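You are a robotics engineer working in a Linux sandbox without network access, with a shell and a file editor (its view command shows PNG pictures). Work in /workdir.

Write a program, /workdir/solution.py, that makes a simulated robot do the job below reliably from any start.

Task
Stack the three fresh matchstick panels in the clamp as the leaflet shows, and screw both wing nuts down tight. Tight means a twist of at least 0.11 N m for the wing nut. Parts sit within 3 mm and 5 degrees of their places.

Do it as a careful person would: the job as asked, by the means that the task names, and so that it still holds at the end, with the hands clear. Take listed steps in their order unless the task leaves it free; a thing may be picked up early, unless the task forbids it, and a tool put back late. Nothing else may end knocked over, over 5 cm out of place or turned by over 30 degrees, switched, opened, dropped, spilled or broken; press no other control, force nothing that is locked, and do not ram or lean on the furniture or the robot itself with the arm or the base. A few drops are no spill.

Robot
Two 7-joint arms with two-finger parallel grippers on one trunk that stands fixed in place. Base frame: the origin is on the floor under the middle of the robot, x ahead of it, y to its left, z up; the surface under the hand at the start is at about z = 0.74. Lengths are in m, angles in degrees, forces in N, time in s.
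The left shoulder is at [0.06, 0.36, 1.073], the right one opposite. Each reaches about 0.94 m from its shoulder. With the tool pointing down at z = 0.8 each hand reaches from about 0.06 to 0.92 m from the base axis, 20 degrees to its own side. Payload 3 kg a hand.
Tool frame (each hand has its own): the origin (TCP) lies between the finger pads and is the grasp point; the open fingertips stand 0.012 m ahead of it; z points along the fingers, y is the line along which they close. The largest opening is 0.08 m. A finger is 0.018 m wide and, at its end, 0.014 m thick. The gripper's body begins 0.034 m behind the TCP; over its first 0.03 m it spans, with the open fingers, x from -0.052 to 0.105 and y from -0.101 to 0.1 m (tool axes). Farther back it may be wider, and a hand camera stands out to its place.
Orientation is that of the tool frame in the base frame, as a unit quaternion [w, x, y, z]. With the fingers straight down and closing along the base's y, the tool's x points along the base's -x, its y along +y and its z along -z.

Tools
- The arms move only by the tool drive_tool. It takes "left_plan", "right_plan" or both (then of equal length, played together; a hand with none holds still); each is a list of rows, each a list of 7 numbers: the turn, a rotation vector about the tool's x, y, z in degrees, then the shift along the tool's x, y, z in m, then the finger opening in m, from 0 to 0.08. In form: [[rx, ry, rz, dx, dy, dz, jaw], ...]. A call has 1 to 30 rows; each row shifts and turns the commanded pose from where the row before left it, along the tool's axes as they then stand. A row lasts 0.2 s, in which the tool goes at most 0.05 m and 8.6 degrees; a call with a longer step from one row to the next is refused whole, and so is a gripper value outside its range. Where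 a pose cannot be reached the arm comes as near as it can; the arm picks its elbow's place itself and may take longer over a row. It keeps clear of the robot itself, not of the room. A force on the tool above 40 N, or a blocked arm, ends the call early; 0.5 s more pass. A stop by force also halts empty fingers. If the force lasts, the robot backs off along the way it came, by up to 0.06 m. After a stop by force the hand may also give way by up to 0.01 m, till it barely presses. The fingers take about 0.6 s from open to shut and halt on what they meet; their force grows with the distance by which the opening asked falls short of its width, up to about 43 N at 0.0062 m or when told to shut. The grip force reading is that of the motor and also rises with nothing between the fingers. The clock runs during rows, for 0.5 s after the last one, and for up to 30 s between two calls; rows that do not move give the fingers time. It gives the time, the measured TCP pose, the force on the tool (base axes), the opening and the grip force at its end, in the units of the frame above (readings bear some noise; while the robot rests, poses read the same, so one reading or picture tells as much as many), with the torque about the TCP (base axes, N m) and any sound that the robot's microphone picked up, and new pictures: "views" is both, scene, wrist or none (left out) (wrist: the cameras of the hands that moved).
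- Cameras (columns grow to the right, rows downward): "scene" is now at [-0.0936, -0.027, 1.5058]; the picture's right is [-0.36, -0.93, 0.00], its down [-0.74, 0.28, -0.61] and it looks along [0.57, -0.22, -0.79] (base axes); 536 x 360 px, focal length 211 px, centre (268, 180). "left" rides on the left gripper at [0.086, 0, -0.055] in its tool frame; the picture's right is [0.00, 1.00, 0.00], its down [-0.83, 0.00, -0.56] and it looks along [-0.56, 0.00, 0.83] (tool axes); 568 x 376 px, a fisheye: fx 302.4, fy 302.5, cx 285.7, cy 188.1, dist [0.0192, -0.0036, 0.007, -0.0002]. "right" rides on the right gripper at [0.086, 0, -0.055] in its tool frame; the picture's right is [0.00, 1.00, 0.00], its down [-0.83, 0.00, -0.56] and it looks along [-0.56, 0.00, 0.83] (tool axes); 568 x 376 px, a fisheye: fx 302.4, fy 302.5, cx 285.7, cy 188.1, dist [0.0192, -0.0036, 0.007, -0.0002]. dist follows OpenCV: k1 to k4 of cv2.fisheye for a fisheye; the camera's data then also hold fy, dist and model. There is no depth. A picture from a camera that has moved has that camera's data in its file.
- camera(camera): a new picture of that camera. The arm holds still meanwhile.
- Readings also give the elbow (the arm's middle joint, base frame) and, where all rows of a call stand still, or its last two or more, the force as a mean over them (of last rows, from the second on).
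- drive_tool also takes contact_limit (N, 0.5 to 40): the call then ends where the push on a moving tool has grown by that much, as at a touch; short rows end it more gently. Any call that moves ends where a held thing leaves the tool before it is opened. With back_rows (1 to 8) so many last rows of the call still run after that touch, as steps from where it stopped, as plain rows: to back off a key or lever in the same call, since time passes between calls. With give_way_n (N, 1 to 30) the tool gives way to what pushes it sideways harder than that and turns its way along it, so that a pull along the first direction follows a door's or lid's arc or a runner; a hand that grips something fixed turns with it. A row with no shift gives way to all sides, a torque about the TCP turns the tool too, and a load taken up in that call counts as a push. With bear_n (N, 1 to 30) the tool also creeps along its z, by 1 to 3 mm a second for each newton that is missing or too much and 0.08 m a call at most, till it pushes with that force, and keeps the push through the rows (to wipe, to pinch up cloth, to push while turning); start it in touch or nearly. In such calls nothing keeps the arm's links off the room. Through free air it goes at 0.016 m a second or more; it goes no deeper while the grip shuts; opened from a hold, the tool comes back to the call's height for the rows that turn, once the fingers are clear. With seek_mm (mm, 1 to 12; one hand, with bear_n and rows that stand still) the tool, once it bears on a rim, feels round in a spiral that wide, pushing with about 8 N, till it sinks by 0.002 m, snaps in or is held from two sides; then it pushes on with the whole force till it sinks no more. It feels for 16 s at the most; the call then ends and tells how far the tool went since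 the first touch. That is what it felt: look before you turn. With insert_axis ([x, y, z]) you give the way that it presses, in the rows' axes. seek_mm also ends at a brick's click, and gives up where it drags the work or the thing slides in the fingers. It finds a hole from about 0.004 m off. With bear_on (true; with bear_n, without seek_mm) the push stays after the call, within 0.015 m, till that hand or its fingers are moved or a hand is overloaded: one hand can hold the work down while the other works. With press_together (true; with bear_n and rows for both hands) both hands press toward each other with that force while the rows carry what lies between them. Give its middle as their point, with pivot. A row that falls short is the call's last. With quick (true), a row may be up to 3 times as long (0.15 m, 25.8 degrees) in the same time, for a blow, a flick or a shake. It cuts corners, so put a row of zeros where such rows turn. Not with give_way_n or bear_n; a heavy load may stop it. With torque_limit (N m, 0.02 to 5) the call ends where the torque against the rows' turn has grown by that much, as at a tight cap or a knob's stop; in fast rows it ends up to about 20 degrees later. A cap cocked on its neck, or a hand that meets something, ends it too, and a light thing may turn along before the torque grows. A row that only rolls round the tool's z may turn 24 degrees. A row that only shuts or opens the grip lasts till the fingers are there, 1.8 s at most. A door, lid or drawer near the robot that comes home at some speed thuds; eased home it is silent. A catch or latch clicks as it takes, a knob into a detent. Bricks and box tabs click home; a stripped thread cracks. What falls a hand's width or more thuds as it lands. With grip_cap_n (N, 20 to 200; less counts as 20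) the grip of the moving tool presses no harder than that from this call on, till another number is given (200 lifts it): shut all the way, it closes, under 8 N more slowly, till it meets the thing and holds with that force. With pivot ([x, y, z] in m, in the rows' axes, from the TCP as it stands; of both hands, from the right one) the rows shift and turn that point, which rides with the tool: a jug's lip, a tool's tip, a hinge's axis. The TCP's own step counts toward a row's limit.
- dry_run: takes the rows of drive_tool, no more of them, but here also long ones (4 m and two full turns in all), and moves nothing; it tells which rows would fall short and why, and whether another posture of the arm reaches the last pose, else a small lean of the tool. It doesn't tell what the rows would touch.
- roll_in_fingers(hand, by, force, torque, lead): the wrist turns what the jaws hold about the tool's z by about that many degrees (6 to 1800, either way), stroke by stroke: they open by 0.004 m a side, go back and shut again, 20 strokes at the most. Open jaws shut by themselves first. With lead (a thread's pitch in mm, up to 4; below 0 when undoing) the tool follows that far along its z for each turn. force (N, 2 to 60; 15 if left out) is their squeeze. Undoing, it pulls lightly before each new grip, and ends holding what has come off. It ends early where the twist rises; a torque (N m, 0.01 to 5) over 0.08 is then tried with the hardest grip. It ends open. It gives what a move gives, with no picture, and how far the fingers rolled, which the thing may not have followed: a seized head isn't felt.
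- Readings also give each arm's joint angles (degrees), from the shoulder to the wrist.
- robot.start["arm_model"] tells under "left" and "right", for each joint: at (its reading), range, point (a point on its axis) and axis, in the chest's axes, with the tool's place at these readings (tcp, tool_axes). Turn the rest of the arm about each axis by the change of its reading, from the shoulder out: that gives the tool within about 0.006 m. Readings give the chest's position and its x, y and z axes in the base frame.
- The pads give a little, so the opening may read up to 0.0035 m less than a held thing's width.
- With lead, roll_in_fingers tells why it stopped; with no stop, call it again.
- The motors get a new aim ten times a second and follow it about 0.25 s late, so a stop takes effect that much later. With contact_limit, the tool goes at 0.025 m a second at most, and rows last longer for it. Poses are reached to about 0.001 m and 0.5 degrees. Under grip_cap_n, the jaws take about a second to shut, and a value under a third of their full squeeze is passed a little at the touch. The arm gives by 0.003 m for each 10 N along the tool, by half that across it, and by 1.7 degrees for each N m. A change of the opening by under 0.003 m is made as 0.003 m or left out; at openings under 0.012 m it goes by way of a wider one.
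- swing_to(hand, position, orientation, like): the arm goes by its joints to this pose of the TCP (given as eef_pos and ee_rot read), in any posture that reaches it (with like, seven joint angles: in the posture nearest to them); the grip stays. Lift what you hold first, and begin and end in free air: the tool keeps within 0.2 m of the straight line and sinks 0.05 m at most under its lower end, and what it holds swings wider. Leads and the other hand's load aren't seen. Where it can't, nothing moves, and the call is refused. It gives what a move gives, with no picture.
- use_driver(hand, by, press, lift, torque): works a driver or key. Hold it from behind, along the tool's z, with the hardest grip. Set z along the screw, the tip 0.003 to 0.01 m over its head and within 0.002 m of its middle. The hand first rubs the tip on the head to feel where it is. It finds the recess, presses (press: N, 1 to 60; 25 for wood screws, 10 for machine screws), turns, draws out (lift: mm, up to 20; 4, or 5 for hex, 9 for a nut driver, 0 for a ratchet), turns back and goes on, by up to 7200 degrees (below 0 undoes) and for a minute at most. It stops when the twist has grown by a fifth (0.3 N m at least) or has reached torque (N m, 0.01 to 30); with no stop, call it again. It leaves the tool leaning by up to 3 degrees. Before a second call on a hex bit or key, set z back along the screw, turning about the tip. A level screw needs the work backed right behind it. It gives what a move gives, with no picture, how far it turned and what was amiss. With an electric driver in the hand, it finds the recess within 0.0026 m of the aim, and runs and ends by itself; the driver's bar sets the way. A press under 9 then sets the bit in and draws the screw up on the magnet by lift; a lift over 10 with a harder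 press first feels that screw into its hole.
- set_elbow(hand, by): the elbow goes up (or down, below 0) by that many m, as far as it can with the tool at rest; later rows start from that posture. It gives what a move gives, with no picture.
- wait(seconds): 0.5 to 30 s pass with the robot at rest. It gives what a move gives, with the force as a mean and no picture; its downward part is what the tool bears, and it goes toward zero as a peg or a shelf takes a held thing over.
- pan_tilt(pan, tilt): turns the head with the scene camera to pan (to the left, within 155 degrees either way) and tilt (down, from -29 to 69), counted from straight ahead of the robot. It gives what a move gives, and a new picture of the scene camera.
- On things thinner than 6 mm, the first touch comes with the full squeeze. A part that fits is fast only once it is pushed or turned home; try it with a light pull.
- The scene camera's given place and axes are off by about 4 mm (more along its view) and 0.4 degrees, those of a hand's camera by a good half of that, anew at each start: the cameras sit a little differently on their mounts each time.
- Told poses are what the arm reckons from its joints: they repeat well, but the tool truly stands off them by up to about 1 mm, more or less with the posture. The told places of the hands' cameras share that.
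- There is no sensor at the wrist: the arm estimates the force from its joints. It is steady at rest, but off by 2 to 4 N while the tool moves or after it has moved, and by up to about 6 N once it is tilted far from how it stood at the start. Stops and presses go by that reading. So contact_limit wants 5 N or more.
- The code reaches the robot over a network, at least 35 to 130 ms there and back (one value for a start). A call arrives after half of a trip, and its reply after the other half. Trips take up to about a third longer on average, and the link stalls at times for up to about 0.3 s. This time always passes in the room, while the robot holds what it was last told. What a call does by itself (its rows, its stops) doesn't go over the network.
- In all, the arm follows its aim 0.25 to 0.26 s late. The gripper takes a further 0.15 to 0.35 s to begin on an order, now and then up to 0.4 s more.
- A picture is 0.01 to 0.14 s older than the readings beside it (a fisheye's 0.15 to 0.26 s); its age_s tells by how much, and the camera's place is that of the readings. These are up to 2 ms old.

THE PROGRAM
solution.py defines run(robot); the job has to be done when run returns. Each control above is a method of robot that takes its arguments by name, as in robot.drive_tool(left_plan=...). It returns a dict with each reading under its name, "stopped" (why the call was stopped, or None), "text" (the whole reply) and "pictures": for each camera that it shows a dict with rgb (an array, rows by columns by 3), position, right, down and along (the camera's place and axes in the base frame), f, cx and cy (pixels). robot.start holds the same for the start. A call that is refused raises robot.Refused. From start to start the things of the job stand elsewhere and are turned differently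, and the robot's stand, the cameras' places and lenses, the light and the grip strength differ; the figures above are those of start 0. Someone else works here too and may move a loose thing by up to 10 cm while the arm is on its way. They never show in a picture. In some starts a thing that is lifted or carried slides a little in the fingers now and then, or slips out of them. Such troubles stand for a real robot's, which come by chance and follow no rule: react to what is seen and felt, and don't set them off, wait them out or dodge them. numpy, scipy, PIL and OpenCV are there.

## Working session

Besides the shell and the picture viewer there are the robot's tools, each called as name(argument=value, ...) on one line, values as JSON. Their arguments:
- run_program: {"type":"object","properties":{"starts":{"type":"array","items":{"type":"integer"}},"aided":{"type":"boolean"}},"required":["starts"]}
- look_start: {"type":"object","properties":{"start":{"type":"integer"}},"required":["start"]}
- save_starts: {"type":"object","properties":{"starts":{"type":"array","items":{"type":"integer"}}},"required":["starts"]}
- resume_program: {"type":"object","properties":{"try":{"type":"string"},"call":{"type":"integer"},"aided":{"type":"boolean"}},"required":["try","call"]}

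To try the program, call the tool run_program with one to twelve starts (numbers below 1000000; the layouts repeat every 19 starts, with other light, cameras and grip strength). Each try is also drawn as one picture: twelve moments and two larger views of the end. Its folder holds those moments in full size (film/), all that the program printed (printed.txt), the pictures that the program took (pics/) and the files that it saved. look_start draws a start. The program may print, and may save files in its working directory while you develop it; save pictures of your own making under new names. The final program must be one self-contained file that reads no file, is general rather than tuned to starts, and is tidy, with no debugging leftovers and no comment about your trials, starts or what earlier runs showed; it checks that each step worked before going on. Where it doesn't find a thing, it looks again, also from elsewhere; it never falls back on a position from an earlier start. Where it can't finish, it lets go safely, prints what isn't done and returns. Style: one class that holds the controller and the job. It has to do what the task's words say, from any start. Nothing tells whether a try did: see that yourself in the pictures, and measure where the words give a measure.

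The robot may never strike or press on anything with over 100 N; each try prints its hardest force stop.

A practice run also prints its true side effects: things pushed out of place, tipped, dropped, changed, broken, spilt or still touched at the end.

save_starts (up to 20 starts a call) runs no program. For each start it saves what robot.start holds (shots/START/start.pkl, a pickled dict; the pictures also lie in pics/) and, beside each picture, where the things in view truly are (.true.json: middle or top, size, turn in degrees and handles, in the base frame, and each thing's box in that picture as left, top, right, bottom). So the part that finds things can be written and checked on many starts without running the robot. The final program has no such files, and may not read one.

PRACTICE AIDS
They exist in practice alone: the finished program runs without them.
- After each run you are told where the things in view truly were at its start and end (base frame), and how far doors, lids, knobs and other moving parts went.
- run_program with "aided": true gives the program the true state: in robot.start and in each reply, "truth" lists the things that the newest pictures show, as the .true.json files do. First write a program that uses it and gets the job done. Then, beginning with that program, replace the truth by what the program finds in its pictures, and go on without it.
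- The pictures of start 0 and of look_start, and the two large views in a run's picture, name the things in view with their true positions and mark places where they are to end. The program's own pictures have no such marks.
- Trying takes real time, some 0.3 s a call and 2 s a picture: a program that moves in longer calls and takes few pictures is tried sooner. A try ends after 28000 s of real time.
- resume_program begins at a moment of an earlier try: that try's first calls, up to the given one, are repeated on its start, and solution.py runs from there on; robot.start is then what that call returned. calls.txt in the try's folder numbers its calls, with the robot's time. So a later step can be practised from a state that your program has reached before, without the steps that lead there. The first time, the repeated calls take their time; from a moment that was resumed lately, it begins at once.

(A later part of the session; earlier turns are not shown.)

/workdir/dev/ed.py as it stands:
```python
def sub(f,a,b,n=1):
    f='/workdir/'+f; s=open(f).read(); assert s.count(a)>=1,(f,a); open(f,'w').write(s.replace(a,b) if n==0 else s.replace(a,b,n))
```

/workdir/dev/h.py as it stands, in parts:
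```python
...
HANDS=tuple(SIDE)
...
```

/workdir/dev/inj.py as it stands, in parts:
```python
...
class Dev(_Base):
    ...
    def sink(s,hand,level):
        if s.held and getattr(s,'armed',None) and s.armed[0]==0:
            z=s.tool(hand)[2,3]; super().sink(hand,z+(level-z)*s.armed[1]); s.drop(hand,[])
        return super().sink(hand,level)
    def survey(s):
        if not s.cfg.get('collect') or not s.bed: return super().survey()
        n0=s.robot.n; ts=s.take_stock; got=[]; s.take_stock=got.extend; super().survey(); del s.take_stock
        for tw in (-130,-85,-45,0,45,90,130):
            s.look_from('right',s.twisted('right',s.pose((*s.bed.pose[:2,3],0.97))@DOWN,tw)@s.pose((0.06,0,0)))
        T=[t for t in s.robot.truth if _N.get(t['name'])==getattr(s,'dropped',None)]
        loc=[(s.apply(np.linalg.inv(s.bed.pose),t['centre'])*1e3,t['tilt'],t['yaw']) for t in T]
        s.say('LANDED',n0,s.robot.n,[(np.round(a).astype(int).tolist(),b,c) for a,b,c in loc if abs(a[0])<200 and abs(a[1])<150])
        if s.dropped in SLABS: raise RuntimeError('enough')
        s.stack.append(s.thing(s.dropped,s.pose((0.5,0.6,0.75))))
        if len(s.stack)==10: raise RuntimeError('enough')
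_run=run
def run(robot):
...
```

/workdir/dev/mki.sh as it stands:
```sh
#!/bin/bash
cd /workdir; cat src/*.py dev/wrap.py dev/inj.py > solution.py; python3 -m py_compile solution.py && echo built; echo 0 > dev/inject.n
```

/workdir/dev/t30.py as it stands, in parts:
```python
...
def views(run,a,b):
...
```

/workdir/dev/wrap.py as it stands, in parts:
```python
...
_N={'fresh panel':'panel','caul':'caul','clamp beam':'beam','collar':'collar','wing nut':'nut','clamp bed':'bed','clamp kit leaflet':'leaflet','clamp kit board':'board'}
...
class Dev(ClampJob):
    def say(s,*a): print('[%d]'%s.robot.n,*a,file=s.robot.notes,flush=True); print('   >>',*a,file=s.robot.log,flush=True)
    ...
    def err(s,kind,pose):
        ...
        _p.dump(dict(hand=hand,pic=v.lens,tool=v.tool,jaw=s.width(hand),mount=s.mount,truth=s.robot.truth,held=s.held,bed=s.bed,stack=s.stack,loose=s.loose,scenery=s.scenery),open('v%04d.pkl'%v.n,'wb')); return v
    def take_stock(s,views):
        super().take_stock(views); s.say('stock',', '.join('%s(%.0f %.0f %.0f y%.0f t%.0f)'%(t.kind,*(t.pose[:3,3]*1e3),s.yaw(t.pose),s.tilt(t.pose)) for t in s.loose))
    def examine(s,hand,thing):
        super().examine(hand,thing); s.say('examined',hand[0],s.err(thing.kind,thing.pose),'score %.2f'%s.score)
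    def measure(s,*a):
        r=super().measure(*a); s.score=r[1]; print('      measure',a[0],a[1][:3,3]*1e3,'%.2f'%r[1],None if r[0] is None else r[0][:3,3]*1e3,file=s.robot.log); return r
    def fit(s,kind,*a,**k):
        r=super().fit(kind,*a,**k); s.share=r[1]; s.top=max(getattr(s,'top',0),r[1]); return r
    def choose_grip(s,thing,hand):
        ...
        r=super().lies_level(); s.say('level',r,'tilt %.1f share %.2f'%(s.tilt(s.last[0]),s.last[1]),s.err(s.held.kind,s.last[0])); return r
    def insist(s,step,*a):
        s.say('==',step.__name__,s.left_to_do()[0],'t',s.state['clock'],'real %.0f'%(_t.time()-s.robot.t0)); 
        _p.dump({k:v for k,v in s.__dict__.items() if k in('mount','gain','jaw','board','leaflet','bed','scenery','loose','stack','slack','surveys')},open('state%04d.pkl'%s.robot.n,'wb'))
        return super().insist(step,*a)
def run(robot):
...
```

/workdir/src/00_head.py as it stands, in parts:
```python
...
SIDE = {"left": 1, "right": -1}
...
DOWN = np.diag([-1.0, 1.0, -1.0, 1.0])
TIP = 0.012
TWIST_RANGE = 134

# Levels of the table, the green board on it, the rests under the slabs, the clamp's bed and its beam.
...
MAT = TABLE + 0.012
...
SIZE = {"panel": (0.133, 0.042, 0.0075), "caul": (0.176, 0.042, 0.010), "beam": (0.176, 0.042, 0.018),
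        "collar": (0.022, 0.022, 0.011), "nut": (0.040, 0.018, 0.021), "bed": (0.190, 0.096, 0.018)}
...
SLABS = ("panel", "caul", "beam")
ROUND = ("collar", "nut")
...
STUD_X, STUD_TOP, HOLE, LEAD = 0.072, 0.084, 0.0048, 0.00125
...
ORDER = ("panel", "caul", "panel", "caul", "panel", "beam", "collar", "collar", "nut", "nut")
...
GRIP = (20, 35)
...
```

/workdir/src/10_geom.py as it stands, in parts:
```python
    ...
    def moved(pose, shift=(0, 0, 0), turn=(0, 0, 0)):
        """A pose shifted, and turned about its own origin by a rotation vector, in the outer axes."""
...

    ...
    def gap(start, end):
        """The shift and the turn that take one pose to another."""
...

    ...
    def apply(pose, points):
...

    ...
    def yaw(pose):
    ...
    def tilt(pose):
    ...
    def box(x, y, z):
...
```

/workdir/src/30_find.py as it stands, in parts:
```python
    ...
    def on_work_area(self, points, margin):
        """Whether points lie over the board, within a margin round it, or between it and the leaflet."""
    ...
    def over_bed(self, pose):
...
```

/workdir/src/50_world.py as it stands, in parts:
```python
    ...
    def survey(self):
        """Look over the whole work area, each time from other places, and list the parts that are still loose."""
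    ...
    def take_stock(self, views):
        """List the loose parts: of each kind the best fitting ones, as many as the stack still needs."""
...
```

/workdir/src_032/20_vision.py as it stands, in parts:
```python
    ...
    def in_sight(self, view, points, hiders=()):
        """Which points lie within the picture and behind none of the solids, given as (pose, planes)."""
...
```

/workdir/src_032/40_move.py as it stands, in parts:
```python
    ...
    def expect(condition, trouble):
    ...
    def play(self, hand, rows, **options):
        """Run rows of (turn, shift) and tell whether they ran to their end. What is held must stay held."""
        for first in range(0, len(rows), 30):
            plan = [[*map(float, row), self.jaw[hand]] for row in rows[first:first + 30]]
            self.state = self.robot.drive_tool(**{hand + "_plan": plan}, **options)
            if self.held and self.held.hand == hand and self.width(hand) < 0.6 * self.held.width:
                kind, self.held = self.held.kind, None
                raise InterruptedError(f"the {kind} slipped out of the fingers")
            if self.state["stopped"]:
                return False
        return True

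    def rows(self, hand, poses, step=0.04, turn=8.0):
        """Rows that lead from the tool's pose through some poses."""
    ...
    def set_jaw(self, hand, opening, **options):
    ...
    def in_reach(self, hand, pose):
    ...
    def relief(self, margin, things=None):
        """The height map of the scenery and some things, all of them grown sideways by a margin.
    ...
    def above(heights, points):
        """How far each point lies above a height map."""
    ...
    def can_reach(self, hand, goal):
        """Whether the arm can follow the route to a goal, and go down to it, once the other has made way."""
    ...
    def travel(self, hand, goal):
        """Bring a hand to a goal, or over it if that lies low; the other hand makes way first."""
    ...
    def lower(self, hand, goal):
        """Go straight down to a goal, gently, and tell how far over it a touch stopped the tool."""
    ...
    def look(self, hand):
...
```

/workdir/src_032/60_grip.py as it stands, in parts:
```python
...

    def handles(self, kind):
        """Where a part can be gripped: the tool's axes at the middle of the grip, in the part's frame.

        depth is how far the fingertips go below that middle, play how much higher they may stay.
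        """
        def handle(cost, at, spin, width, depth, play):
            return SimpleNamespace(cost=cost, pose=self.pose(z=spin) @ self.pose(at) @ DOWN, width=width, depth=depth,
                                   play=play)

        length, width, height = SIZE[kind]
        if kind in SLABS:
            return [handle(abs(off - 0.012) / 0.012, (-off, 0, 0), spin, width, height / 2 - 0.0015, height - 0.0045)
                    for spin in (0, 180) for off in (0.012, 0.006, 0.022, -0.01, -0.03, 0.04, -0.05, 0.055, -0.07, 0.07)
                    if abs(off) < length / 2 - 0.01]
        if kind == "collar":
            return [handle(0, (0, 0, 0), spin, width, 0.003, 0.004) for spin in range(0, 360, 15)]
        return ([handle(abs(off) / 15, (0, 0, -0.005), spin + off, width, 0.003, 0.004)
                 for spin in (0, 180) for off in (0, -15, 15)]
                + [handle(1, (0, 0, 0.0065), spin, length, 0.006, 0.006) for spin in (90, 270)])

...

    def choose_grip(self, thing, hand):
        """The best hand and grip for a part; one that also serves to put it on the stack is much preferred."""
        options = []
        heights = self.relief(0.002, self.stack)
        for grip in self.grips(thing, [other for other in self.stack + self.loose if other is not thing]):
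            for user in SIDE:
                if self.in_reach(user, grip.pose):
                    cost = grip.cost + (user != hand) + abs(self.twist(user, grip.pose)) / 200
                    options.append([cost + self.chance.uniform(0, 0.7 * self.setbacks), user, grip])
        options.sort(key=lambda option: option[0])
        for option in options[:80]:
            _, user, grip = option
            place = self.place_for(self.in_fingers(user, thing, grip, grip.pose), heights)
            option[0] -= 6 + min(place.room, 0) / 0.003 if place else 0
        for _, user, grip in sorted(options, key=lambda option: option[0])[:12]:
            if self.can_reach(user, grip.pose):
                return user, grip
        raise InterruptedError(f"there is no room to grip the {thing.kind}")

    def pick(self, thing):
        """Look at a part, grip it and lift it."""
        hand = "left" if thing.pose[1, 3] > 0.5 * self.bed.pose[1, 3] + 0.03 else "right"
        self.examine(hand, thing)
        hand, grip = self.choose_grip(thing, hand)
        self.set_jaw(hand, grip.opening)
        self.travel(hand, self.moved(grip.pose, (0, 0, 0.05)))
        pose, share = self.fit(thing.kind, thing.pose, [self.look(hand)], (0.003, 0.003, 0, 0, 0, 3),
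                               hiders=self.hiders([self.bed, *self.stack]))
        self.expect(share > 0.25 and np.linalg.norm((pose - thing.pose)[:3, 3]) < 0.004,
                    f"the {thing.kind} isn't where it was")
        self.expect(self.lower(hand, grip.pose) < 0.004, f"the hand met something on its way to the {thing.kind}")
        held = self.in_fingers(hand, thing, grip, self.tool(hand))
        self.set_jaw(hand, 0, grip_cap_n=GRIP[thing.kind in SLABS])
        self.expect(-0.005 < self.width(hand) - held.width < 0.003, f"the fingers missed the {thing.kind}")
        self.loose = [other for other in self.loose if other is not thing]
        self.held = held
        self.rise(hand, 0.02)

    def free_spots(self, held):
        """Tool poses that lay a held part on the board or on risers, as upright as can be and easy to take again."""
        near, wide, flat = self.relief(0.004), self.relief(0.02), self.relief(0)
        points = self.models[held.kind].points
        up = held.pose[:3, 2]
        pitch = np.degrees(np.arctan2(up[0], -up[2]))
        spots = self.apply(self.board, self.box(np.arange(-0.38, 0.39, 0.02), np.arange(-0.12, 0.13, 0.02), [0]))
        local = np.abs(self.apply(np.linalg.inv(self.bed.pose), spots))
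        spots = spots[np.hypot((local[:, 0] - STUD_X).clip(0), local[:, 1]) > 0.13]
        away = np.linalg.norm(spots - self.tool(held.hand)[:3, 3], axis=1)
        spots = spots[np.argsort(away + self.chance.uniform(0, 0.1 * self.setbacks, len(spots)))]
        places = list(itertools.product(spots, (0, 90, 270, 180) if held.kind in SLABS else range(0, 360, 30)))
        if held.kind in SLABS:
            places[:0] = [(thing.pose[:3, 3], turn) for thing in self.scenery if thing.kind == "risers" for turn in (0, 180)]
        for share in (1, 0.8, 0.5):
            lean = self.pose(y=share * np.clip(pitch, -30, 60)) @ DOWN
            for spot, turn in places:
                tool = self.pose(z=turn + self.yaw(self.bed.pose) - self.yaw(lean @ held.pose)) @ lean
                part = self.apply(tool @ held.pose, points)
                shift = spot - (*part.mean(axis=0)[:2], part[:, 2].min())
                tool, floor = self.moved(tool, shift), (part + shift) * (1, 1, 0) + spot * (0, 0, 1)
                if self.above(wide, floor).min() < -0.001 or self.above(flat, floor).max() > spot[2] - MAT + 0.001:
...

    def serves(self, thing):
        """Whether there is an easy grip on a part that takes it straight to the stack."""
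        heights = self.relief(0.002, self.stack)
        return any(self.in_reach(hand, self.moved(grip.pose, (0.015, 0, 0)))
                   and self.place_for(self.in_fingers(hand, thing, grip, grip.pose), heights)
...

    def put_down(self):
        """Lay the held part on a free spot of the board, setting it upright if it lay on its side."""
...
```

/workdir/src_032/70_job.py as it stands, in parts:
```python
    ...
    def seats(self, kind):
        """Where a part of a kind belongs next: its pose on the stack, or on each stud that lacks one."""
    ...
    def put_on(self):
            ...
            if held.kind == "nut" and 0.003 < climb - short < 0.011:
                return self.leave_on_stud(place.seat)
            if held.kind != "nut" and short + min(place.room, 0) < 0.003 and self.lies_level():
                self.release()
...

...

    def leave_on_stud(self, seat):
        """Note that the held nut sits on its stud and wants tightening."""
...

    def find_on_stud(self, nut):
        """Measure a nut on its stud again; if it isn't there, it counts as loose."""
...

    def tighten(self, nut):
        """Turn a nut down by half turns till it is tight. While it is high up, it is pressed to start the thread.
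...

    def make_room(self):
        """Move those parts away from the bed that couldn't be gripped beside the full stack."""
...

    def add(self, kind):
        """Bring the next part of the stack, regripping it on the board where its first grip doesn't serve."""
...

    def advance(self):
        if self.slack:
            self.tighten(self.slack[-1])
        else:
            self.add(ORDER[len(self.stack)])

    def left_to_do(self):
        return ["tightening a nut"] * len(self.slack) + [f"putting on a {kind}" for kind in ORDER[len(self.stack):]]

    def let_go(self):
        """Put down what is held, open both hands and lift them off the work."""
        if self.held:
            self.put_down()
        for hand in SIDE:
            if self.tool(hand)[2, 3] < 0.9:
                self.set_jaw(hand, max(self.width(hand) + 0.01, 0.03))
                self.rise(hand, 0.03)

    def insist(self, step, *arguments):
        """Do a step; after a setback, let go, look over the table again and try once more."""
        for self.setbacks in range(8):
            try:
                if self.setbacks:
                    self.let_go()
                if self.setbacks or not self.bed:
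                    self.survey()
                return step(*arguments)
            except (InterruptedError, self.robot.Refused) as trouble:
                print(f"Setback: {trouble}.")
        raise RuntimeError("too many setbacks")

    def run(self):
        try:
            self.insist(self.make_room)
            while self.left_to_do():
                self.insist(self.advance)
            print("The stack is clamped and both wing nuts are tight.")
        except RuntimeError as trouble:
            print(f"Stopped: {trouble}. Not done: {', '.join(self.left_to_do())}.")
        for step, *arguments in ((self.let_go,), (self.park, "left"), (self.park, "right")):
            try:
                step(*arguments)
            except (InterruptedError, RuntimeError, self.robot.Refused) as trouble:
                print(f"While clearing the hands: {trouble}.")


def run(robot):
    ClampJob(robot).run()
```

```bash
cd /workdir && python3 - <<'EOF'
import sys; sys.path.insert(0,'dev')
from ed import sub
def between(f,a,b,new):
    s=open(f).read(); i=s.index(a); k=s.index(b,i+1) if b else len(s); open(f,'w').write(s[:i]+new+s[k:])
G='src/60_grip.py'
between(G,'    def handles(','    def choose_grip(','''    def handles(self, thing):
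        """Where a part can be gripped: the tool's axes at the middle of the grip, in the part's frame.

        depth is how far the fingertips go below that middle, play how much higher they may stay.
        """
        def handle(cost, at, spin, width, depth, play, roll=0):
            pose = self.pose(x=roll) @ self.pose(z=spin) @ self.pose(at) @ DOWN
            return SimpleNamespace(cost=cost, pose=pose, width=width, depth=depth, play=play)

        length, width, height = SIZE[thing.kind]
        if thing.kind in SLABS:
            ways = [(0, width, height / 2 - 0.0015, height - 0.0045, 0)] * int(abs(thing.pose[2, 1]) < 0.77)
            ways += [(0.009, height, 0.003, 0.008, -90 * np.sign(thing.pose[2, 1]))] * int(abs(thing.pose[2, 1]) > 0.57)
            return [handle(abs(off - 0.012) / 0.012, (-off, 0, up), spin, *way)
                    for off in (0.012, 0.006, 0.022, -0.01, -0.03, 0.04, -0.05, 0.055, -0.07, 0.07)
                    for up, *way in ways for spin in (0, 180) if abs(off) < length / 2 - 0.01]
        if thing.kind == "collar":
            return [handle(0, (0, 0, 0), spin, width, 0.003, 0.004) for spin in range(0, 360, 15)]
        return ([handle(abs(off) / 15, (0, 0, -0.005), spin + off, width, 0.003, 0.004)
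                 for spin in (0, 180) for off in (0, -15, 15)]
                + [handle(1, (0, 0, 0.0065), spin, length, 0.006, 0.006) for spin in (90, 270)])

    def approaches(self, thing, handle):
        """Tool poses that close on a handle, square to it or not, with their costs and how they are pitched to it."""
        frame, slab = thing.pose @ handle.pose, thing.kind in SLABS
        x, y, z = frame[:3, 1]
        heading, slope = np.degrees(np.arctan2(-x, y)), np.degrees(np.arcsin(z))
        upright = np.linalg.inv(self.pose(x=slope, z=heading)) @ frame @ DOWN
        own = np.degrees(np.arctan2(upright[0, 2], upright[2, 2]))
        leans = {own, own / 2, 0} if slab else {own, 0, -15, 15, -25, 25, 40}
        rolls = {slope, 0, -10, 10} | ({-20, 20, -30, 30} if thing.askew else set())
        for lean, roll, aside in itertools.product(leans, rolls, (0,) if slab else (0, -0.004, 0.004)):
            if abs(slope) > 32 + 30 * slab or abs(roll) > 20 + 15 * slab or abs(slope - roll) > 42 or abs(lean) > 45:
                continue
            tool = self.pose(frame[:3, 3], x=roll, z=heading) @ self.pose((aside, 0, 0), y=lean) @ DOWN
            if lean == own and roll == slope:
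                tool = tool @ self.pose((0, 0, handle.depth - TIP))
            else:
                tool = tool @ self.pose((0.006 * np.clip(-lean / 20, -1, 1), 0, -TIP))
                tool[2, 3] -= handle.depth + handle.width / 2 * max(abs(z) - np.sin(np.radians(abs(roll))), 0)
            pitch = (lean - own + 180) % 360 - 180
            cost = (handle.cost + abs(roll - slope) / 8 + abs(roll) / 20 + abs(lean) / 20 + abs(aside) / 0.002
                    + min(abs(pitch), 45) / 10 + max(pitch - 85, -pitch - 55, 0) / 5)
            body = self.apply(np.linalg.inv(thing.pose) @ tool, self.body)
            if not (slab and (np.abs(body) < np.array(SIZE[thing.kind]) / 2 + 0.004).all(axis=1).any()):
                yield tool, cost, pitch

    def grips(self, thing, things):
        """The ways to grip a loose part that keep the hand clear of some other things, with their costs."""
        maps = [self.relief(margin, things) for margin in (0.002, 0.006, 0.012)]
        for handle in self.handles(thing):
            for (tool, cost, pitch), spare in itertools.product(self.approaches(thing, handle), (0.022, 0.01)):
                opening = handle.width + spare
                rise = max(0.0005 - self.room(maps[0], tool, opening), 0)
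                if rise <= handle.play:
                    pose = self.moved(tool, (0, 0, rise))
                    cramped = (spare < 0.02) + sum(self.room(wide, pose, opening) < 0 for wide in maps[1:])
                    yield SimpleNamespace(cost=cost + rise / 0.004 + 1.5 * cramped, pose=pose, opening=opening,
                                          handle=handle, pitch=pitch)

    def in_fingers(self, hand, thing, grip, tool):
        """How a part comes to sit in the fingers, which centre it, and square it unless they span a slab's width."""
        frame = np.linalg.inv(tool) @ thing.pose @ grip.handle.pose
        if thing.kind in ROUND or grip.handle.width < SIZE[thing.kind][1]:
            frame = self.pose(frame[:3, 3], y=-grip.pitch)
        pose = self.moved(frame, (0, -frame[1, 3], 0)) @ np.linalg.inv(grip.handle.pose)
        return SimpleNamespace(kind=thing.kind, hand=hand, pose=pose, width=grip.handle.width, askew=thing.askew)

    def hand_for(self, thing):
        return "left" if thing.pose[1, 3] > 0.5 * self.bed.pose[1, 3] + 0.03 else "right"

''')
sub(G,'''        raise InterruptedError(f"there is no room to grip the {thing.kind}")
''','''        self.shove(thing)
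        raise InterruptedError(f"there was no room to grip the {thing.kind}")

    def strokes(self, thing):
        """Pushes with the shut fingers that take a part out into the open, as (cost, hand, start pose, shift)."""
        others = [other for other in self.stack + self.loose if other is not thing]
        flat, near, wide = (self.relief(margin, others) for margin in (0, 0.002, 0.025))
        whole, middle = self.relief(0.004), thing.pose[:3, 3]
        points = self.apply(thing.pose, self.models[thing.kind].points)
        headings = {self.yaw(self.bed.pose) + turn for turn in range(0, 360, 30)}
        for heading in headings | {self.yaw(thing.pose) + turn for turn in range(0, 360, 90) if thing.kind in SLABS}:
            frame = self.pose(middle, z=heading)
            x, y, _ = self.apply(np.linalg.inv(frame), points).T
            back = x[np.abs(y) < 0.014].min()
            top = points[(np.abs(y) < 0.014) & (x < back + 0.012), 2].max()
            for length in (0.06, 0.1, 0.14):
                steps = np.linspace(0, length, 8)[:, None] * frame[:3, 0]
                blocked = [np.mean(self.above(flat, points + step) < -0.003) for step in steps]
                crowded = np.mean(self.above(wide, (points + steps[-1]) * (1, 1, 0)) < -MAT - 0.001)
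                cost = 40 * (max(blocked) - blocked[0]) + 6 * crowded + 10 * length
                if cost > 12 or not self.on_work_area(middle + steps[-1], -0.01):
                    continue
                for spin, lean, aside in itertools.product(range(0, 360, 90), (0, -15, 15, -30, 30), (0, -0.007, 0.007)):
                    tool = frame @ self.pose((back - 0.022, aside, top - middle[2] - 0.003), z=spin) @ self.pose(y=lean)
                    tool = tool @ DOWN @ self.pose((0, 0, -TIP))
                    room = self.room(whole, tool, 0)
                    if room > 0 and (room := min(self.room(near, self.moved(tool, step), 0) for step in steps)) > 0.0005:
                        tool = self.moved(tool, (0, 0, -np.clip(room - 0.002, 0, 0.007)))
                        for hand in SIDE:
                            if self.in_reach(hand, tool) and self.in_reach(hand, self.moved(tool, steps[-1])):
                                yield cost + abs(lean) / 20 + abs(aside) / 0.007, hand, tool, steps[-1]

    def shove(self, thing):
        """Push a part that can't be gripped away from what it lies against."""
        strokes = sorted(self.strokes(thing), key=lambda stroke: stroke[0] + self.chance.uniform(0, self.setbacks))
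        for _, hand, tool, shift in strokes[:8]:
            if self.can_reach(hand, tool):
                self.set_jaw(hand, 0, grip_cap_n=GRIP[0])
                self.travel(hand, tool)
                if self.lower(hand, tool) < 0.003:
                    self.play(hand, self.rows(hand, [self.moved(tool, shift)], 0.005), contact_limit=10)
                    self.play(hand, self.rows(hand, [self.moved(self.tool(hand), -0.005 * shift / np.linalg.norm(shift))]))
                return
''')
between(G,'    def pick(','    def serves(','''    def pick(self, thing):
        """Look at a part, grip it and lift it."""
        hand, kind = self.hand_for(thing), thing.kind
        self.examine(hand, thing)
        hand, grip = self.choose_grip(thing, hand)
        self.set_jaw(hand, grip.opening)
        self.travel(hand, self.moved(grip.pose, (0, 0, 0.05)))
        view = self.look(hand)
        if not thing.askew and self.in_sight(view, thing.pose[None, :3, 3], self.hiders(self.stack, 0.008))[0]:
            pose, share = self.fit(kind, thing.pose, [view], (0.003, 0.003, 0, 0, 0, 3),
                                   hiders=self.hiders([self.bed, *self.stack]))
            self.expect(share > 0.25 and np.linalg.norm((pose - thing.pose)[:3, 3]) < 0.004, f"the {kind} has moved")
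        self.expect(self.lower(hand, grip.pose) < 0.004, f"the hand met something on its way to the {kind}")
        held = self.in_fingers(hand, thing, grip, self.tool(hand))
        self.set_jaw(hand, 0, grip_cap_n=GRIP[kind in SLABS])
        error = self.width(hand) - held.width
        self.expect(self.width(hand) > EMPTY if thing.askew else -0.005 < error < 0.003, f"the fingers missed the {kind}")
        self.loose = [other for other in self.loose if other is not thing]
        self.held = held
        self.rise(hand, 0.02)

    def free_spots(self, held):
        """Tool poses that lay a held part on the board or on risers, as upright as can be and easy to take again.

        A slab that is held on its edge is leaned over, so that it falls flat.
        """
        slab = held.kind in SLABS
        x, y, z = held.pose[:3, 2]
        roll = 30 * (np.sign(y * z) or 1) * (slab and abs(y) > 0.7)
        pitch = np.degrees(np.arctan(held.pose[2, 0] / held.pose[0, 0]) if slab else np.arctan2(x, -z))
        near, wide, flat = self.relief(0.004), self.relief(0.02 + 0.02 * bool(roll)), self.relief(0)
        points = self.models[held.kind].points
        spots = self.apply(self.board, self.box(np.arange(-0.38, 0.39, 0.02), np.arange(-0.12, 0.13, 0.02), [0]))
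        local = np.abs(self.apply(np.linalg.inv(self.bed.pose), spots))
        spots = spots[np.hypot((local[:, 0] - STUD_X).clip(0), local[:, 1]) > 0.13]
        away = np.linalg.norm(spots - self.tool(held.hand)[:3, 3], axis=1)
        spots = spots[np.argsort(away + self.chance.uniform(0, 0.1 * self.setbacks, len(spots)))]
        places = list(itertools.product(spots, (0, 90, 270, 180) if slab else range(0, 360, 30)))
        if slab and abs(y) < 0.25:
            risers = [thing.pose[:3, 3] for thing in self.scenery if thing.kind == "risers"]
            places[:0] = itertools.product(risers, (0, 180))
        for share in (1, 0.8, 0.5):
            lean = self.pose(x=roll) @ self.pose(y=share * np.clip(pitch, -30, 60)) @ DOWN
            for spot, turn in places:
                tool = self.pose(z=turn + self.yaw(self.bed.pose) - self.yaw(lean @ held.pose)) @ lean
                part = self.apply(tool @ held.pose, points)
                shift = spot - (*part.mean(axis=0)[:2], part[:, 2].min())
                tool, floor = self.moved(tool, shift), (part + shift) * (1, 1, 0) + spot * (0, 0, 1)
                if self.above(wide, floor).min() < -0.001 or self.above(flat, floor).max() > spot[2] - MAT + 0.001:
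                    continue
                drop = max(0.001 - self.room(near, tool, held.width + 0.014), 0)
                if drop < 0.008 and self.in_reach(held.hand, tool):
                    pose = self.pose(spot + (0, 0, SIZE[held.kind][2] / 2), z=self.yaw(tool @ held.pose))
                    yield self.moved(tool, (0, 0, drop or -0.002)), self.thing(held.kind, pose)

''')
sub('src/00_head.py','''TWIST_RANGE = 134
''','''EMPTY = 0.003
TWIST_RANGE = 134
''')
sub('src/40_move.py','''            if self.held and self.held.hand == hand and self.width(hand) < 0.6 * self.held.width:
                kind, self.held = self.held.kind, None
                raise InterruptedError(f"the {kind} slipped out of the fingers")
            if self.state["stopped"]:
                return False
''','''            stopped = self.state["stopped"] or ""
            if self.held and self.held.hand == hand:
                self.expect(self.width(hand) > 0.6 * self.held.width and "left the tool" not in stopped,
                            f"the {self.held.kind} slipped in the fingers")
            if stopped:
                return False
''')
J='src/70_job.py'
between(J,'    def leave_on_stud(','    def find_on_stud(','''    def note_on_stud(self, hand, pose, seat):
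        """Note that a nut sits on its stud and wants tightening."""
        nut = self.thing("nut", self.pose(pose[:3, 3], z=self.yaw(pose)))
        nut.hand, nut.level, nut.rounds = hand, seat[2, 3] - 0.0015, 0
        self.stack.append(nut)
        self.slack.append(nut)

''')
sub(J,'''                return self.leave_on_stud(place.seat)
''','''                self.held, centred = None, self.moved(held.pose, (0, -held.pose[1, 3], 0))
                return self.note_on_stud(hand, self.tool(hand) @ centred, place.seat)
''')
between(J,'    def make_room(','    def add(','''    def claim(self):
        """Count the next part as stacked if it has fallen into its place."""
        for thing in [thing for thing in self.loose if thing.kind in ORDER[len(self.stack):][:1]]:
            pose = thing.pose
            for seat in self.seats(thing.kind):
                (*aside, over), turn = self.gap(seat, pose)
                square = np.linalg.norm(turn) < 4 if thing.kind in SLABS else self.tilt(pose) < 15
                if np.hypot(*aside) < 0.004 and square and (abs(over) < 0.003 or thing.kind == "nut"):
                    self.loose = [other for other in self.loose if other is not thing]
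                    if thing.kind == "nut":
                        return self.note_on_stud(self.hand_for(thing), pose, seat)
                    return self.stack.append(self.thing(thing.kind, seat))
        return None

    def in_the_way(self, thing):
        """Whether a part lies on the bed, or where it couldn't be gripped beside the full stack."""
        if self.over_bed(thing.pose) or thing.kind in ("panel", "caul") or len(self.stack) > ORDER.index("beam"):
            return self.over_bed(thing.pose)
        full = [self.thing("beam", self.seats("beam")[0]), *[self.thing("nut", seat) for seat in self.seats("nut")]]
        others = full + [other for other in self.loose if other is not thing and other.kind in ROUND]
        return not any(grip.cost < 7 and self.in_reach(hand, grip.pose)
                       for grip in self.grips(thing, others) for hand in SIDE)

    def make_room(self):
        """Look over the table, lay slabs flat that are askew, and move parts away that are in the way."""
        for _ in range(3):
            self.survey()
            self.claim()
            askew = [thing for thing in self.loose if thing.askew]
            if not askew:
                break
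            self.pick(max(askew, key=lambda thing: thing.pose[2, 3]))
            self.put_down()
        for thing in list(self.loose):
            if self.in_the_way(thing):
                self.pick(thing)
                self.put_down()

''')
between(J,'    def advance(','    def left_to_do(','''    def advance(self):
        if self.slack:
            self.tighten(self.slack[-1])
        elif len(self.stack) < len(ORDER):
            self.add(ORDER[len(self.stack)])

''')
between(J,'    def let_go(','def run(robot)','''    def let_go(self):
        """Put down what is still held, open both hands and lift them off the work."""
        if self.held:
            self.state = self.robot.wait(seconds=1)
            self.held.width = self.width(self.held.hand)
            if self.held.width > EMPTY:
                self.put_down()
            self.held = None
        for hand in SIDE:
            if self.tool(hand)[2, 3] < 0.93:
                if self.width(hand) > EMPTY:
                    self.set_jaw(hand, self.width(hand) + 0.01)
                self.rise(hand, 0.95 - self.tool(hand)[2, 3])

    def insist(self):
        """Do the next step; after a setback, let go, look over the table again and try once more."""
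        for self.setbacks in range(10):
            try:
                if self.setbacks:
                    self.let_go()
                if self.setbacks or not self.bed:
                    self.make_room()
                return self.advance()
            except (InterruptedError, self.robot.Refused) as trouble:
                print(f"Setback: {trouble}.")
        raise RuntimeError("too many setbacks")

    def run(self):
        try:
            while self.left_to_do():
                self.insist()
            print("The stack is clamped and both wing nuts are tight.")
        except RuntimeError as trouble:
            print(f"Stopped: {trouble}. Not done: {', '.join(self.left_to_do())}.")
        for step, *arguments in ((self.let_go,), (self.park, "left"), (self.park, "right")):
            try:
                step(*arguments)
            except (InterruptedError, RuntimeError, self.robot.Refused) as trouble:
                print(f"While clearing the hands: {trouble}.")


''')
sub('dev/wrap.py',"""    def insist(s,step,*a):
        s.say('==',step.__name__,s.left""","""    def shove(s,thing):
        s.say('shove',s.err(thing.kind,thing.pose)); super().shove(thing); s.say('shoved',[(h,s.tool(h)[:3,3]*1e3) for h in SIDE if s.tool(h)[2,3]<0.9])
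    def claim(s):
        n=len(s.stack); super().claim()
        if len(s.stack)>n: s.say('claimed',s.err(s.stack[-1].kind,s.stack[-1].pose))
    def insist(s):
        s.say('==',s.left""")
sub('dev/wrap.py',"super().insist(step,*a)","super().insist()")
sub('dev/wrap.py',"%(t.kind,*(t.pose[:3,3]*1e3),s.yaw(t.pose),s.tilt(t.pose)) for t in s.loose))","%(t.kind[:3]+'*'*t.askew,*(t.pose[:3,3]*1e3),s.yaw(t.pose),s.tilt(t.pose)) for t in s.loose))")
EOF
cd dev; cat > t37.py <<'EOF'
from t30 import *
j,V=views('033_start10',320,323); full=j.stack[:6]; j.loose=[]; B=j.bed.pose
def best(kind,p,askew=False):
    t=j.thing(kind,B@p,askew); j.loose=[t]
    c=min([x.cost for x in j.grips(t,j.stack) for h in HANDS if j.in_reach(h,x.pose)],default=99)
    if c<99: return 'g%.0f'%c
    t0=time.time(); s=min(j.strokes(t),key=lambda s:s[0],default=None)
    return 'NONE' if s is None else 's%.0f(%.0f,%.0f)%.0fs'%(s[0],*(s[3]@B[:3,:3]*1e3)[:2],time.time()-t0)
j.stack=full
for side in (-1,1):
  for y,z in ((0.033,0),(0.060,-0.018),(0.069,-0.018)):
    print('collar y',side*y,*[best('collar',j.pose((x,side*y,z+0.0055))) for x in (0,0.025,0.066)],
      'nut',*[best('nut',j.pose((0,side*(y+dy),z+0.0105),z=a)) for a,dy in ((45,0.004),)],
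      'lying',*[best('nut',j.pose((0,side*(y+.002),z+0.0075),x=100,z=a)) for a in (0,180)],*[best('collar',j.pose((0,side*(y+.002),z+0.011),x=90,z=a)) for a in (90,)],flush=True)
for kind,n in (('panel',0),('panel',4),('caul',1),('caul',3),('beam',5)):
  h=SIZE[kind][2]; j.stack=full[:n]
  print(kind,n,'flat',*[best(kind,j.pose((x,y,-0.018+h/2))) for x in (0,0.03) for y in (-.079,.085)],
     'lean',*[best(kind,j.pose((0.02,s*0.062,-0.018+0.021*np.sin(.44)+h/2),x=-s*26),True) for s in (-1,1)],
     'steep',*[best(kind,j.pose((0.02,s*(0.030+h/2+0.021*np.cos(np.radians(a))),0.021*np.sin(np.radians(a))+h/2*np.cos(np.radians(a))),x=-s*a),True) for s in (-1,1) for a in (50,70,85)],flush=True)
EOF
OMP_NUM_THREADS=1 python3 t37.py
```

```text
collar y -0.033 g6 g8 NONE nut s6(140,0)0s lying g10 s6(-140,-0)0s s7(140,0)0s
collar y -0.06 s4(140,0)0s s5(100,0)0s g8 nut s2(140,0)0s lying g10 s3(140,0)0s s2(140,0)0s
collar y -0.069 g4 g4 g4 nut s2(140,0)0s lying g7 g16 s2(140,0)0s
collar y 0.033 g6 g8 NONE nut s6(140,0)0s lying s6(140,0)0s g10 s7(140,0)0s
collar y 0.06 NONE NONE g8 nut s2(140,0)0s lying s3(140,0)0s g10 s2(-140,-0)0s
collar y 0.069 g4 g4 g6 nut s2(140,0)0s lying g18 g12 s2(140,0)0s
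panel 0 flat s4(60,0)0s s3(140,0)0s s3(60,0)0s s3(140,0)0s lean s4(-100,-0)0s s3(140,0)0s steep g4 g2 g1 g4 g2 g1
panel 4 flat s4(60,0)0s s3(140,0)0s s3(60,0)0s s3(140,0)0s lean s4(-100,-0)0s s3(140,0)0s steep s5(140,0)0s g6 g4 s4(140,0)0s g6 g4
caul 1 flat s4(-60,-0)0s s3(140,0)0s s4(-60,-0)0s s3(-60,-0)0s lean s4(-100,-0)0s s2(-87,50)0s steep g4 g2 g0 g4 g2 g0
caul 3 flat s4(-60,-0)1s s3(140,0)0s s4(-60,-0)0s s3(-60,-0)0s lean s4(-100,-0)0s s4(140,0)0s steep g4 g3 g0 g4 g3 g0
beam 5 flat g8 g8 g8 g7 lean g8 g8 steep g14 g11 g7 g14 g11 g7
```

```bash
cd /workdir && python3 - <<'EOF'
import sys; sys.path.insert(0,'dev')
from ed import sub
def between(f,a,b,new):
    s=open(f).read(); i=s.index(a); k=s.index(b,i+1) if b else len(s); open(f,'w').write(s[:i]+new+s[k:])
G='src/60_grip.py'
between(G,'    def strokes(','    def pick(','''    def grip_cost(self, thing, things):
        """The cost of the best grip on a part that lies among some things, 20 at the most."""
        return min([20] + [grip.cost for grip in self.grips(thing, things) for hand in SIDE
                           if self.in_reach(hand, grip.pose)])

    def pusher(self, thing, frame, shifts, maps):
        """The hand and the pose from which the shut fingers can push a part along a frame's x; None if they can't."""
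        points = self.apply(np.linalg.inv(frame) @ thing.pose, self.models[thing.kind].points)
        x, _, z = points[np.abs(points[:, 1]) < 0.014].T
        back, top = x.min(), z[x < x.min() + 0.012].max()
        for aside, lean, spin in itertools.product((0, -0.006, 0.006, -0.012, 0.012), (0, -15, 15, -30, 30), range(4)):
            tool = frame @ self.pose((back - 0.022, aside, top - 0.003), y=lean, z=90 * spin) @ DOWN
            tool = tool @ self.pose((0, 0, -TIP))
            room = min(self.room(maps[0], tool, 0), *[self.room(maps[1], self.moved(tool, by), 0) for by in shifts])
            for hand in SIDE if room > 0.0005 else ():
                if self.in_reach(hand, tool) and self.in_reach(hand, self.moved(tool, shifts[-1])):
                    return hand, self.moved(tool, (0, 0, -np.clip(room - 0.002, 0, 0.007)))
        return None

    def shove(self, thing):
        """Push a part that can't be gripped away from what it lies against, to where it can."""
        others = [other for other in self.stack + self.loose if other is not thing]
        flat, maps = self.relief(0, others), (self.relief(0.003), self.relief(0.002, others))
        points, strokes = self.apply(thing.pose, self.models[thing.kind].points), []
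        along = self.yaw((thing if thing.kind in SLABS else self.bed).pose)
        for heading, length in itertools.product(along + np.arange(0, 360, 30), (0.04, 0.07, 0.1, 0.14)):
            frame = self.pose(thing.pose[:3, 3], z=heading)
            shifts = np.arange(0, length + 0.001, 0.01)[:, None] * frame[:3, 0]
            blocked = [np.sum(self.above(flat, points + shift) < -0.003) for shift in shifts]
            end = self.thing(thing.kind, self.moved(thing.pose, shifts[-1]), thing.askew)
            cost = (max(blocked) - blocked[0]) / 3 + 20 * length + self.chance.uniform(0, self.setbacks)
            start = cost < 20 and self.on_work_area(end.pose[:3, 3], -0.01) and self.pusher(thing, frame, shifts, maps)
            if start:
                strokes.append((cost + self.grip_cost(end, others), *start, shifts[-1]))
        for _, hand, tool, shift in sorted(strokes, key=lambda stroke: stroke[0])[:8]:
            if self.can_reach(hand, tool):
                self.set_jaw(hand, 0, grip_cap_n=GRIP[0])
                self.travel(hand, tool)
                if self.lower(hand, tool) < 0.003:
                    self.play(hand, self.rows(hand, [self.moved(tool, shift)], 0.005), contact_limit=10)
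                    self.play(hand, self.rows(hand, [self.moved(self.tool(hand), -0.1 * shift)]))
                return

''')
sub('src/70_job.py','''        return not any(grip.cost < 7 and self.in_reach(hand, grip.pose)
                       for grip in self.grips(thing, others) for hand in SIDE)''','''        return self.grip_cost(thing, others) >= 7''')
EOF
cd dev; python3 - <<'EOF'
s=open('t37.py').read()
a=s.index("    t0=time.time(); s=min"); b=s.index("j.stack=full\n")
s=s[:a]+'''    t0=time.time(); got=[]; j.can_reach=lambda h,t:True; j.set_jaw=j.travel=lambda *a,**k:None; j.lower=lambda h,t:got.append(t) or 0
    j.play=lambda *a,**k:None; j.tool=lambda h:got[0]; j.rows=lambda h,p,*a:got.append(p[0]); j.shove(t)
    if not got: return 'NONE'
    d=(got[1]-got[0])[:3,3]; return 's(%.0f,%.0f)g%.0f,%.0fs'%(*(d@B[:3,:3]*1e3)[:2],j.grip_cost(j.thing(kind,j.moved(t.pose,d),askew),j.stack),time.time()-t0)
'''+s[b:]
open('t37.py','w').write(s)
EOF
OMP_NUM_THREADS=1 python3 t37.py
```

```text
collar y -0.033 g6 g8 s(70,-0)g0,6s nut s(140,0)g1,3s lying g10 s(-140,-0)g18,3s s(40,-0)g20,2s
collar y -0.06 s(140,0)g0,6s s(140,0)g0,6s g8 nut s(121,-70)g0,4s lying g10 s(-140,-0)g16,3s s(140,0)g5,5s
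collar y -0.069 g4 g4 g4 nut s(-61,-35)g0,4s lying g7 g16 s(140,0)g5,6s
collar y 0.033 g6 g8 s(70,-0)g0,5s nut s(40,0)g20,2s lying s(-140,-0)g18,3s g10 s(40,0)g20,2s
collar y 0.06 s(-140,-0)g0,4s s(70,-0)g4,3s g8 nut s(140,-0)g0,2s lying s(140,-0)g16,2s g10 s(-140,-0)g6,3s
collar y 0.069 g4 g4 g6 nut s(140,-0)g0,2s lying g18 g12 s(140,-0)g5,3s
panel 0 flat s(140,0)g0,2s s(140,-0)g2,1s s(100,-0)g0,2s s(100,0)g2,1s lean s(0,-70)g3,3s s(100,0)g3,2s steep g4 g2 g1 g4 g2 g1
panel 4 flat s(140,0)g0,2s s(140,-0)g2,1s s(100,-0)g0,2s s(100,0)g2,1s lean s(100,-0)g3,3s s(100,0)g3,2s steep s(140,0)g3,4s g6 g4 s(140,-0)g3,3s g6 g4
caul 1 flat s(140,0)g0,2s s(140,-0)g2,1s s(100,-0)g0,2s s(100,0)g2,1s lean s(-140,-0)g3,3s s(100,0)g3,3s steep g4 g2 g0 g4 g2 g0
caul 3 flat s(140,0)g0,2s s(140,-0)g2,1s s(100,-0)g0,2s s(100,0)g2,1s lean s(-140,-0)g3,3s s(100,0)g3,2s steep g4 g3 g0 g4 g3 g0
beam 5 flat g8 g8 g8 g7 lean g8 g8 steep g14 g11 g7 g14 g11 g7
```

```bash
cd /workdir && python3 - <<'EOF'
import sys; sys.path.insert(0,'dev')
from ed import sub
sub('src/60_grip.py','20 at the most."""\n        return min([20]','30 at the most."""\n        return min([30]')
sub('dev/inj.py',"""            z=s.tool(hand)[2,3]; super().sink(hand,z+(level-z)*s.armed[1]); s.drop(hand,[])
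""","""            z=s.tool(hand)[2,3]; super().sink(hand,z+(level-z)*s.armed[1]); s.drop(hand,[])
        if s.held and getattr(s,'armed',None): s.armed[0]-=1
""")
s=open('dev/inj.py').read(); a=s.index("    def survey(s):"); b=s.index("_run=run")
s=s[:a]+"""    def take_stock(s,views):
        super().take_stock(views)
        k=getattr(s,'dropped',None)
        if k:
            T=[t for t in s.robot.truth if _N.get(t['name'])==k and not any(np.linalg.norm(x.pose[:3,3]-t['centre'])<0.004 for x in s.stack)]
            loc=[(s.apply(np.linalg.inv(s.bed.pose),t['centre'])*1e3,t['tilt'],t['yaw'],min([np.linalg.norm(x.pose[:3,3]-t['centre'])*1e3 for x in s.loose if x.kind==k],default=999)) for t in T]
            s.say('LANDED',k,['%s t%s y%s e%.0f'%(np.round(a).astype(int).tolist(),b,c,e) for a,b,c,e in loc if abs(a[0])<170 and abs(a[1])<130 or e>5])
"""+s[b:]
open('dev/inj.py','w').write(s)
EOF
echo '{"legs":[1,1,1,2,2,2,2,3,4],"stages":[[0,1,2,3,4,5,6,7,8,9]]}' > dev/inject.json; dev/mki.sh; grep -n "def \|shove" src/60_grip.py | head -30; sed -n '/def claim/,/def add/p' src/70_job.py | head -5
```

```text
built
3:    def handles(self, thing):
8:        def handle(cost, at, spin, width, depth, play, roll=0):
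25:    def approaches(self, thing, handle):
50:    def grips(self, thing, things):
63:    def in_fingers(self, hand, thing, grip, tool):
71:    def hand_for(self, thing):
74:    def choose_grip(self, thing, hand):
91:        self.shove(thing)
94:    def grip_cost(self, thing, things):
99:    def pusher(self, thing, frame, shifts, maps):
113:    def shove(self, thing):
137:    def pick(self, thing):
158:    def free_spots(self, held):
192:    def serves(self, thing):
199:    def put_down(self):
211:    def release(self, spare=0.011):
    def claim(self):
        """Count the next part as stacked if it has fallen into its place."""
        for thing in [thing for thing in self.loose if thing.kind in ORDER[len(self.stack):][:1]]:
            pose = thing.pose
            for seat in self.seats(thing.kind):
```

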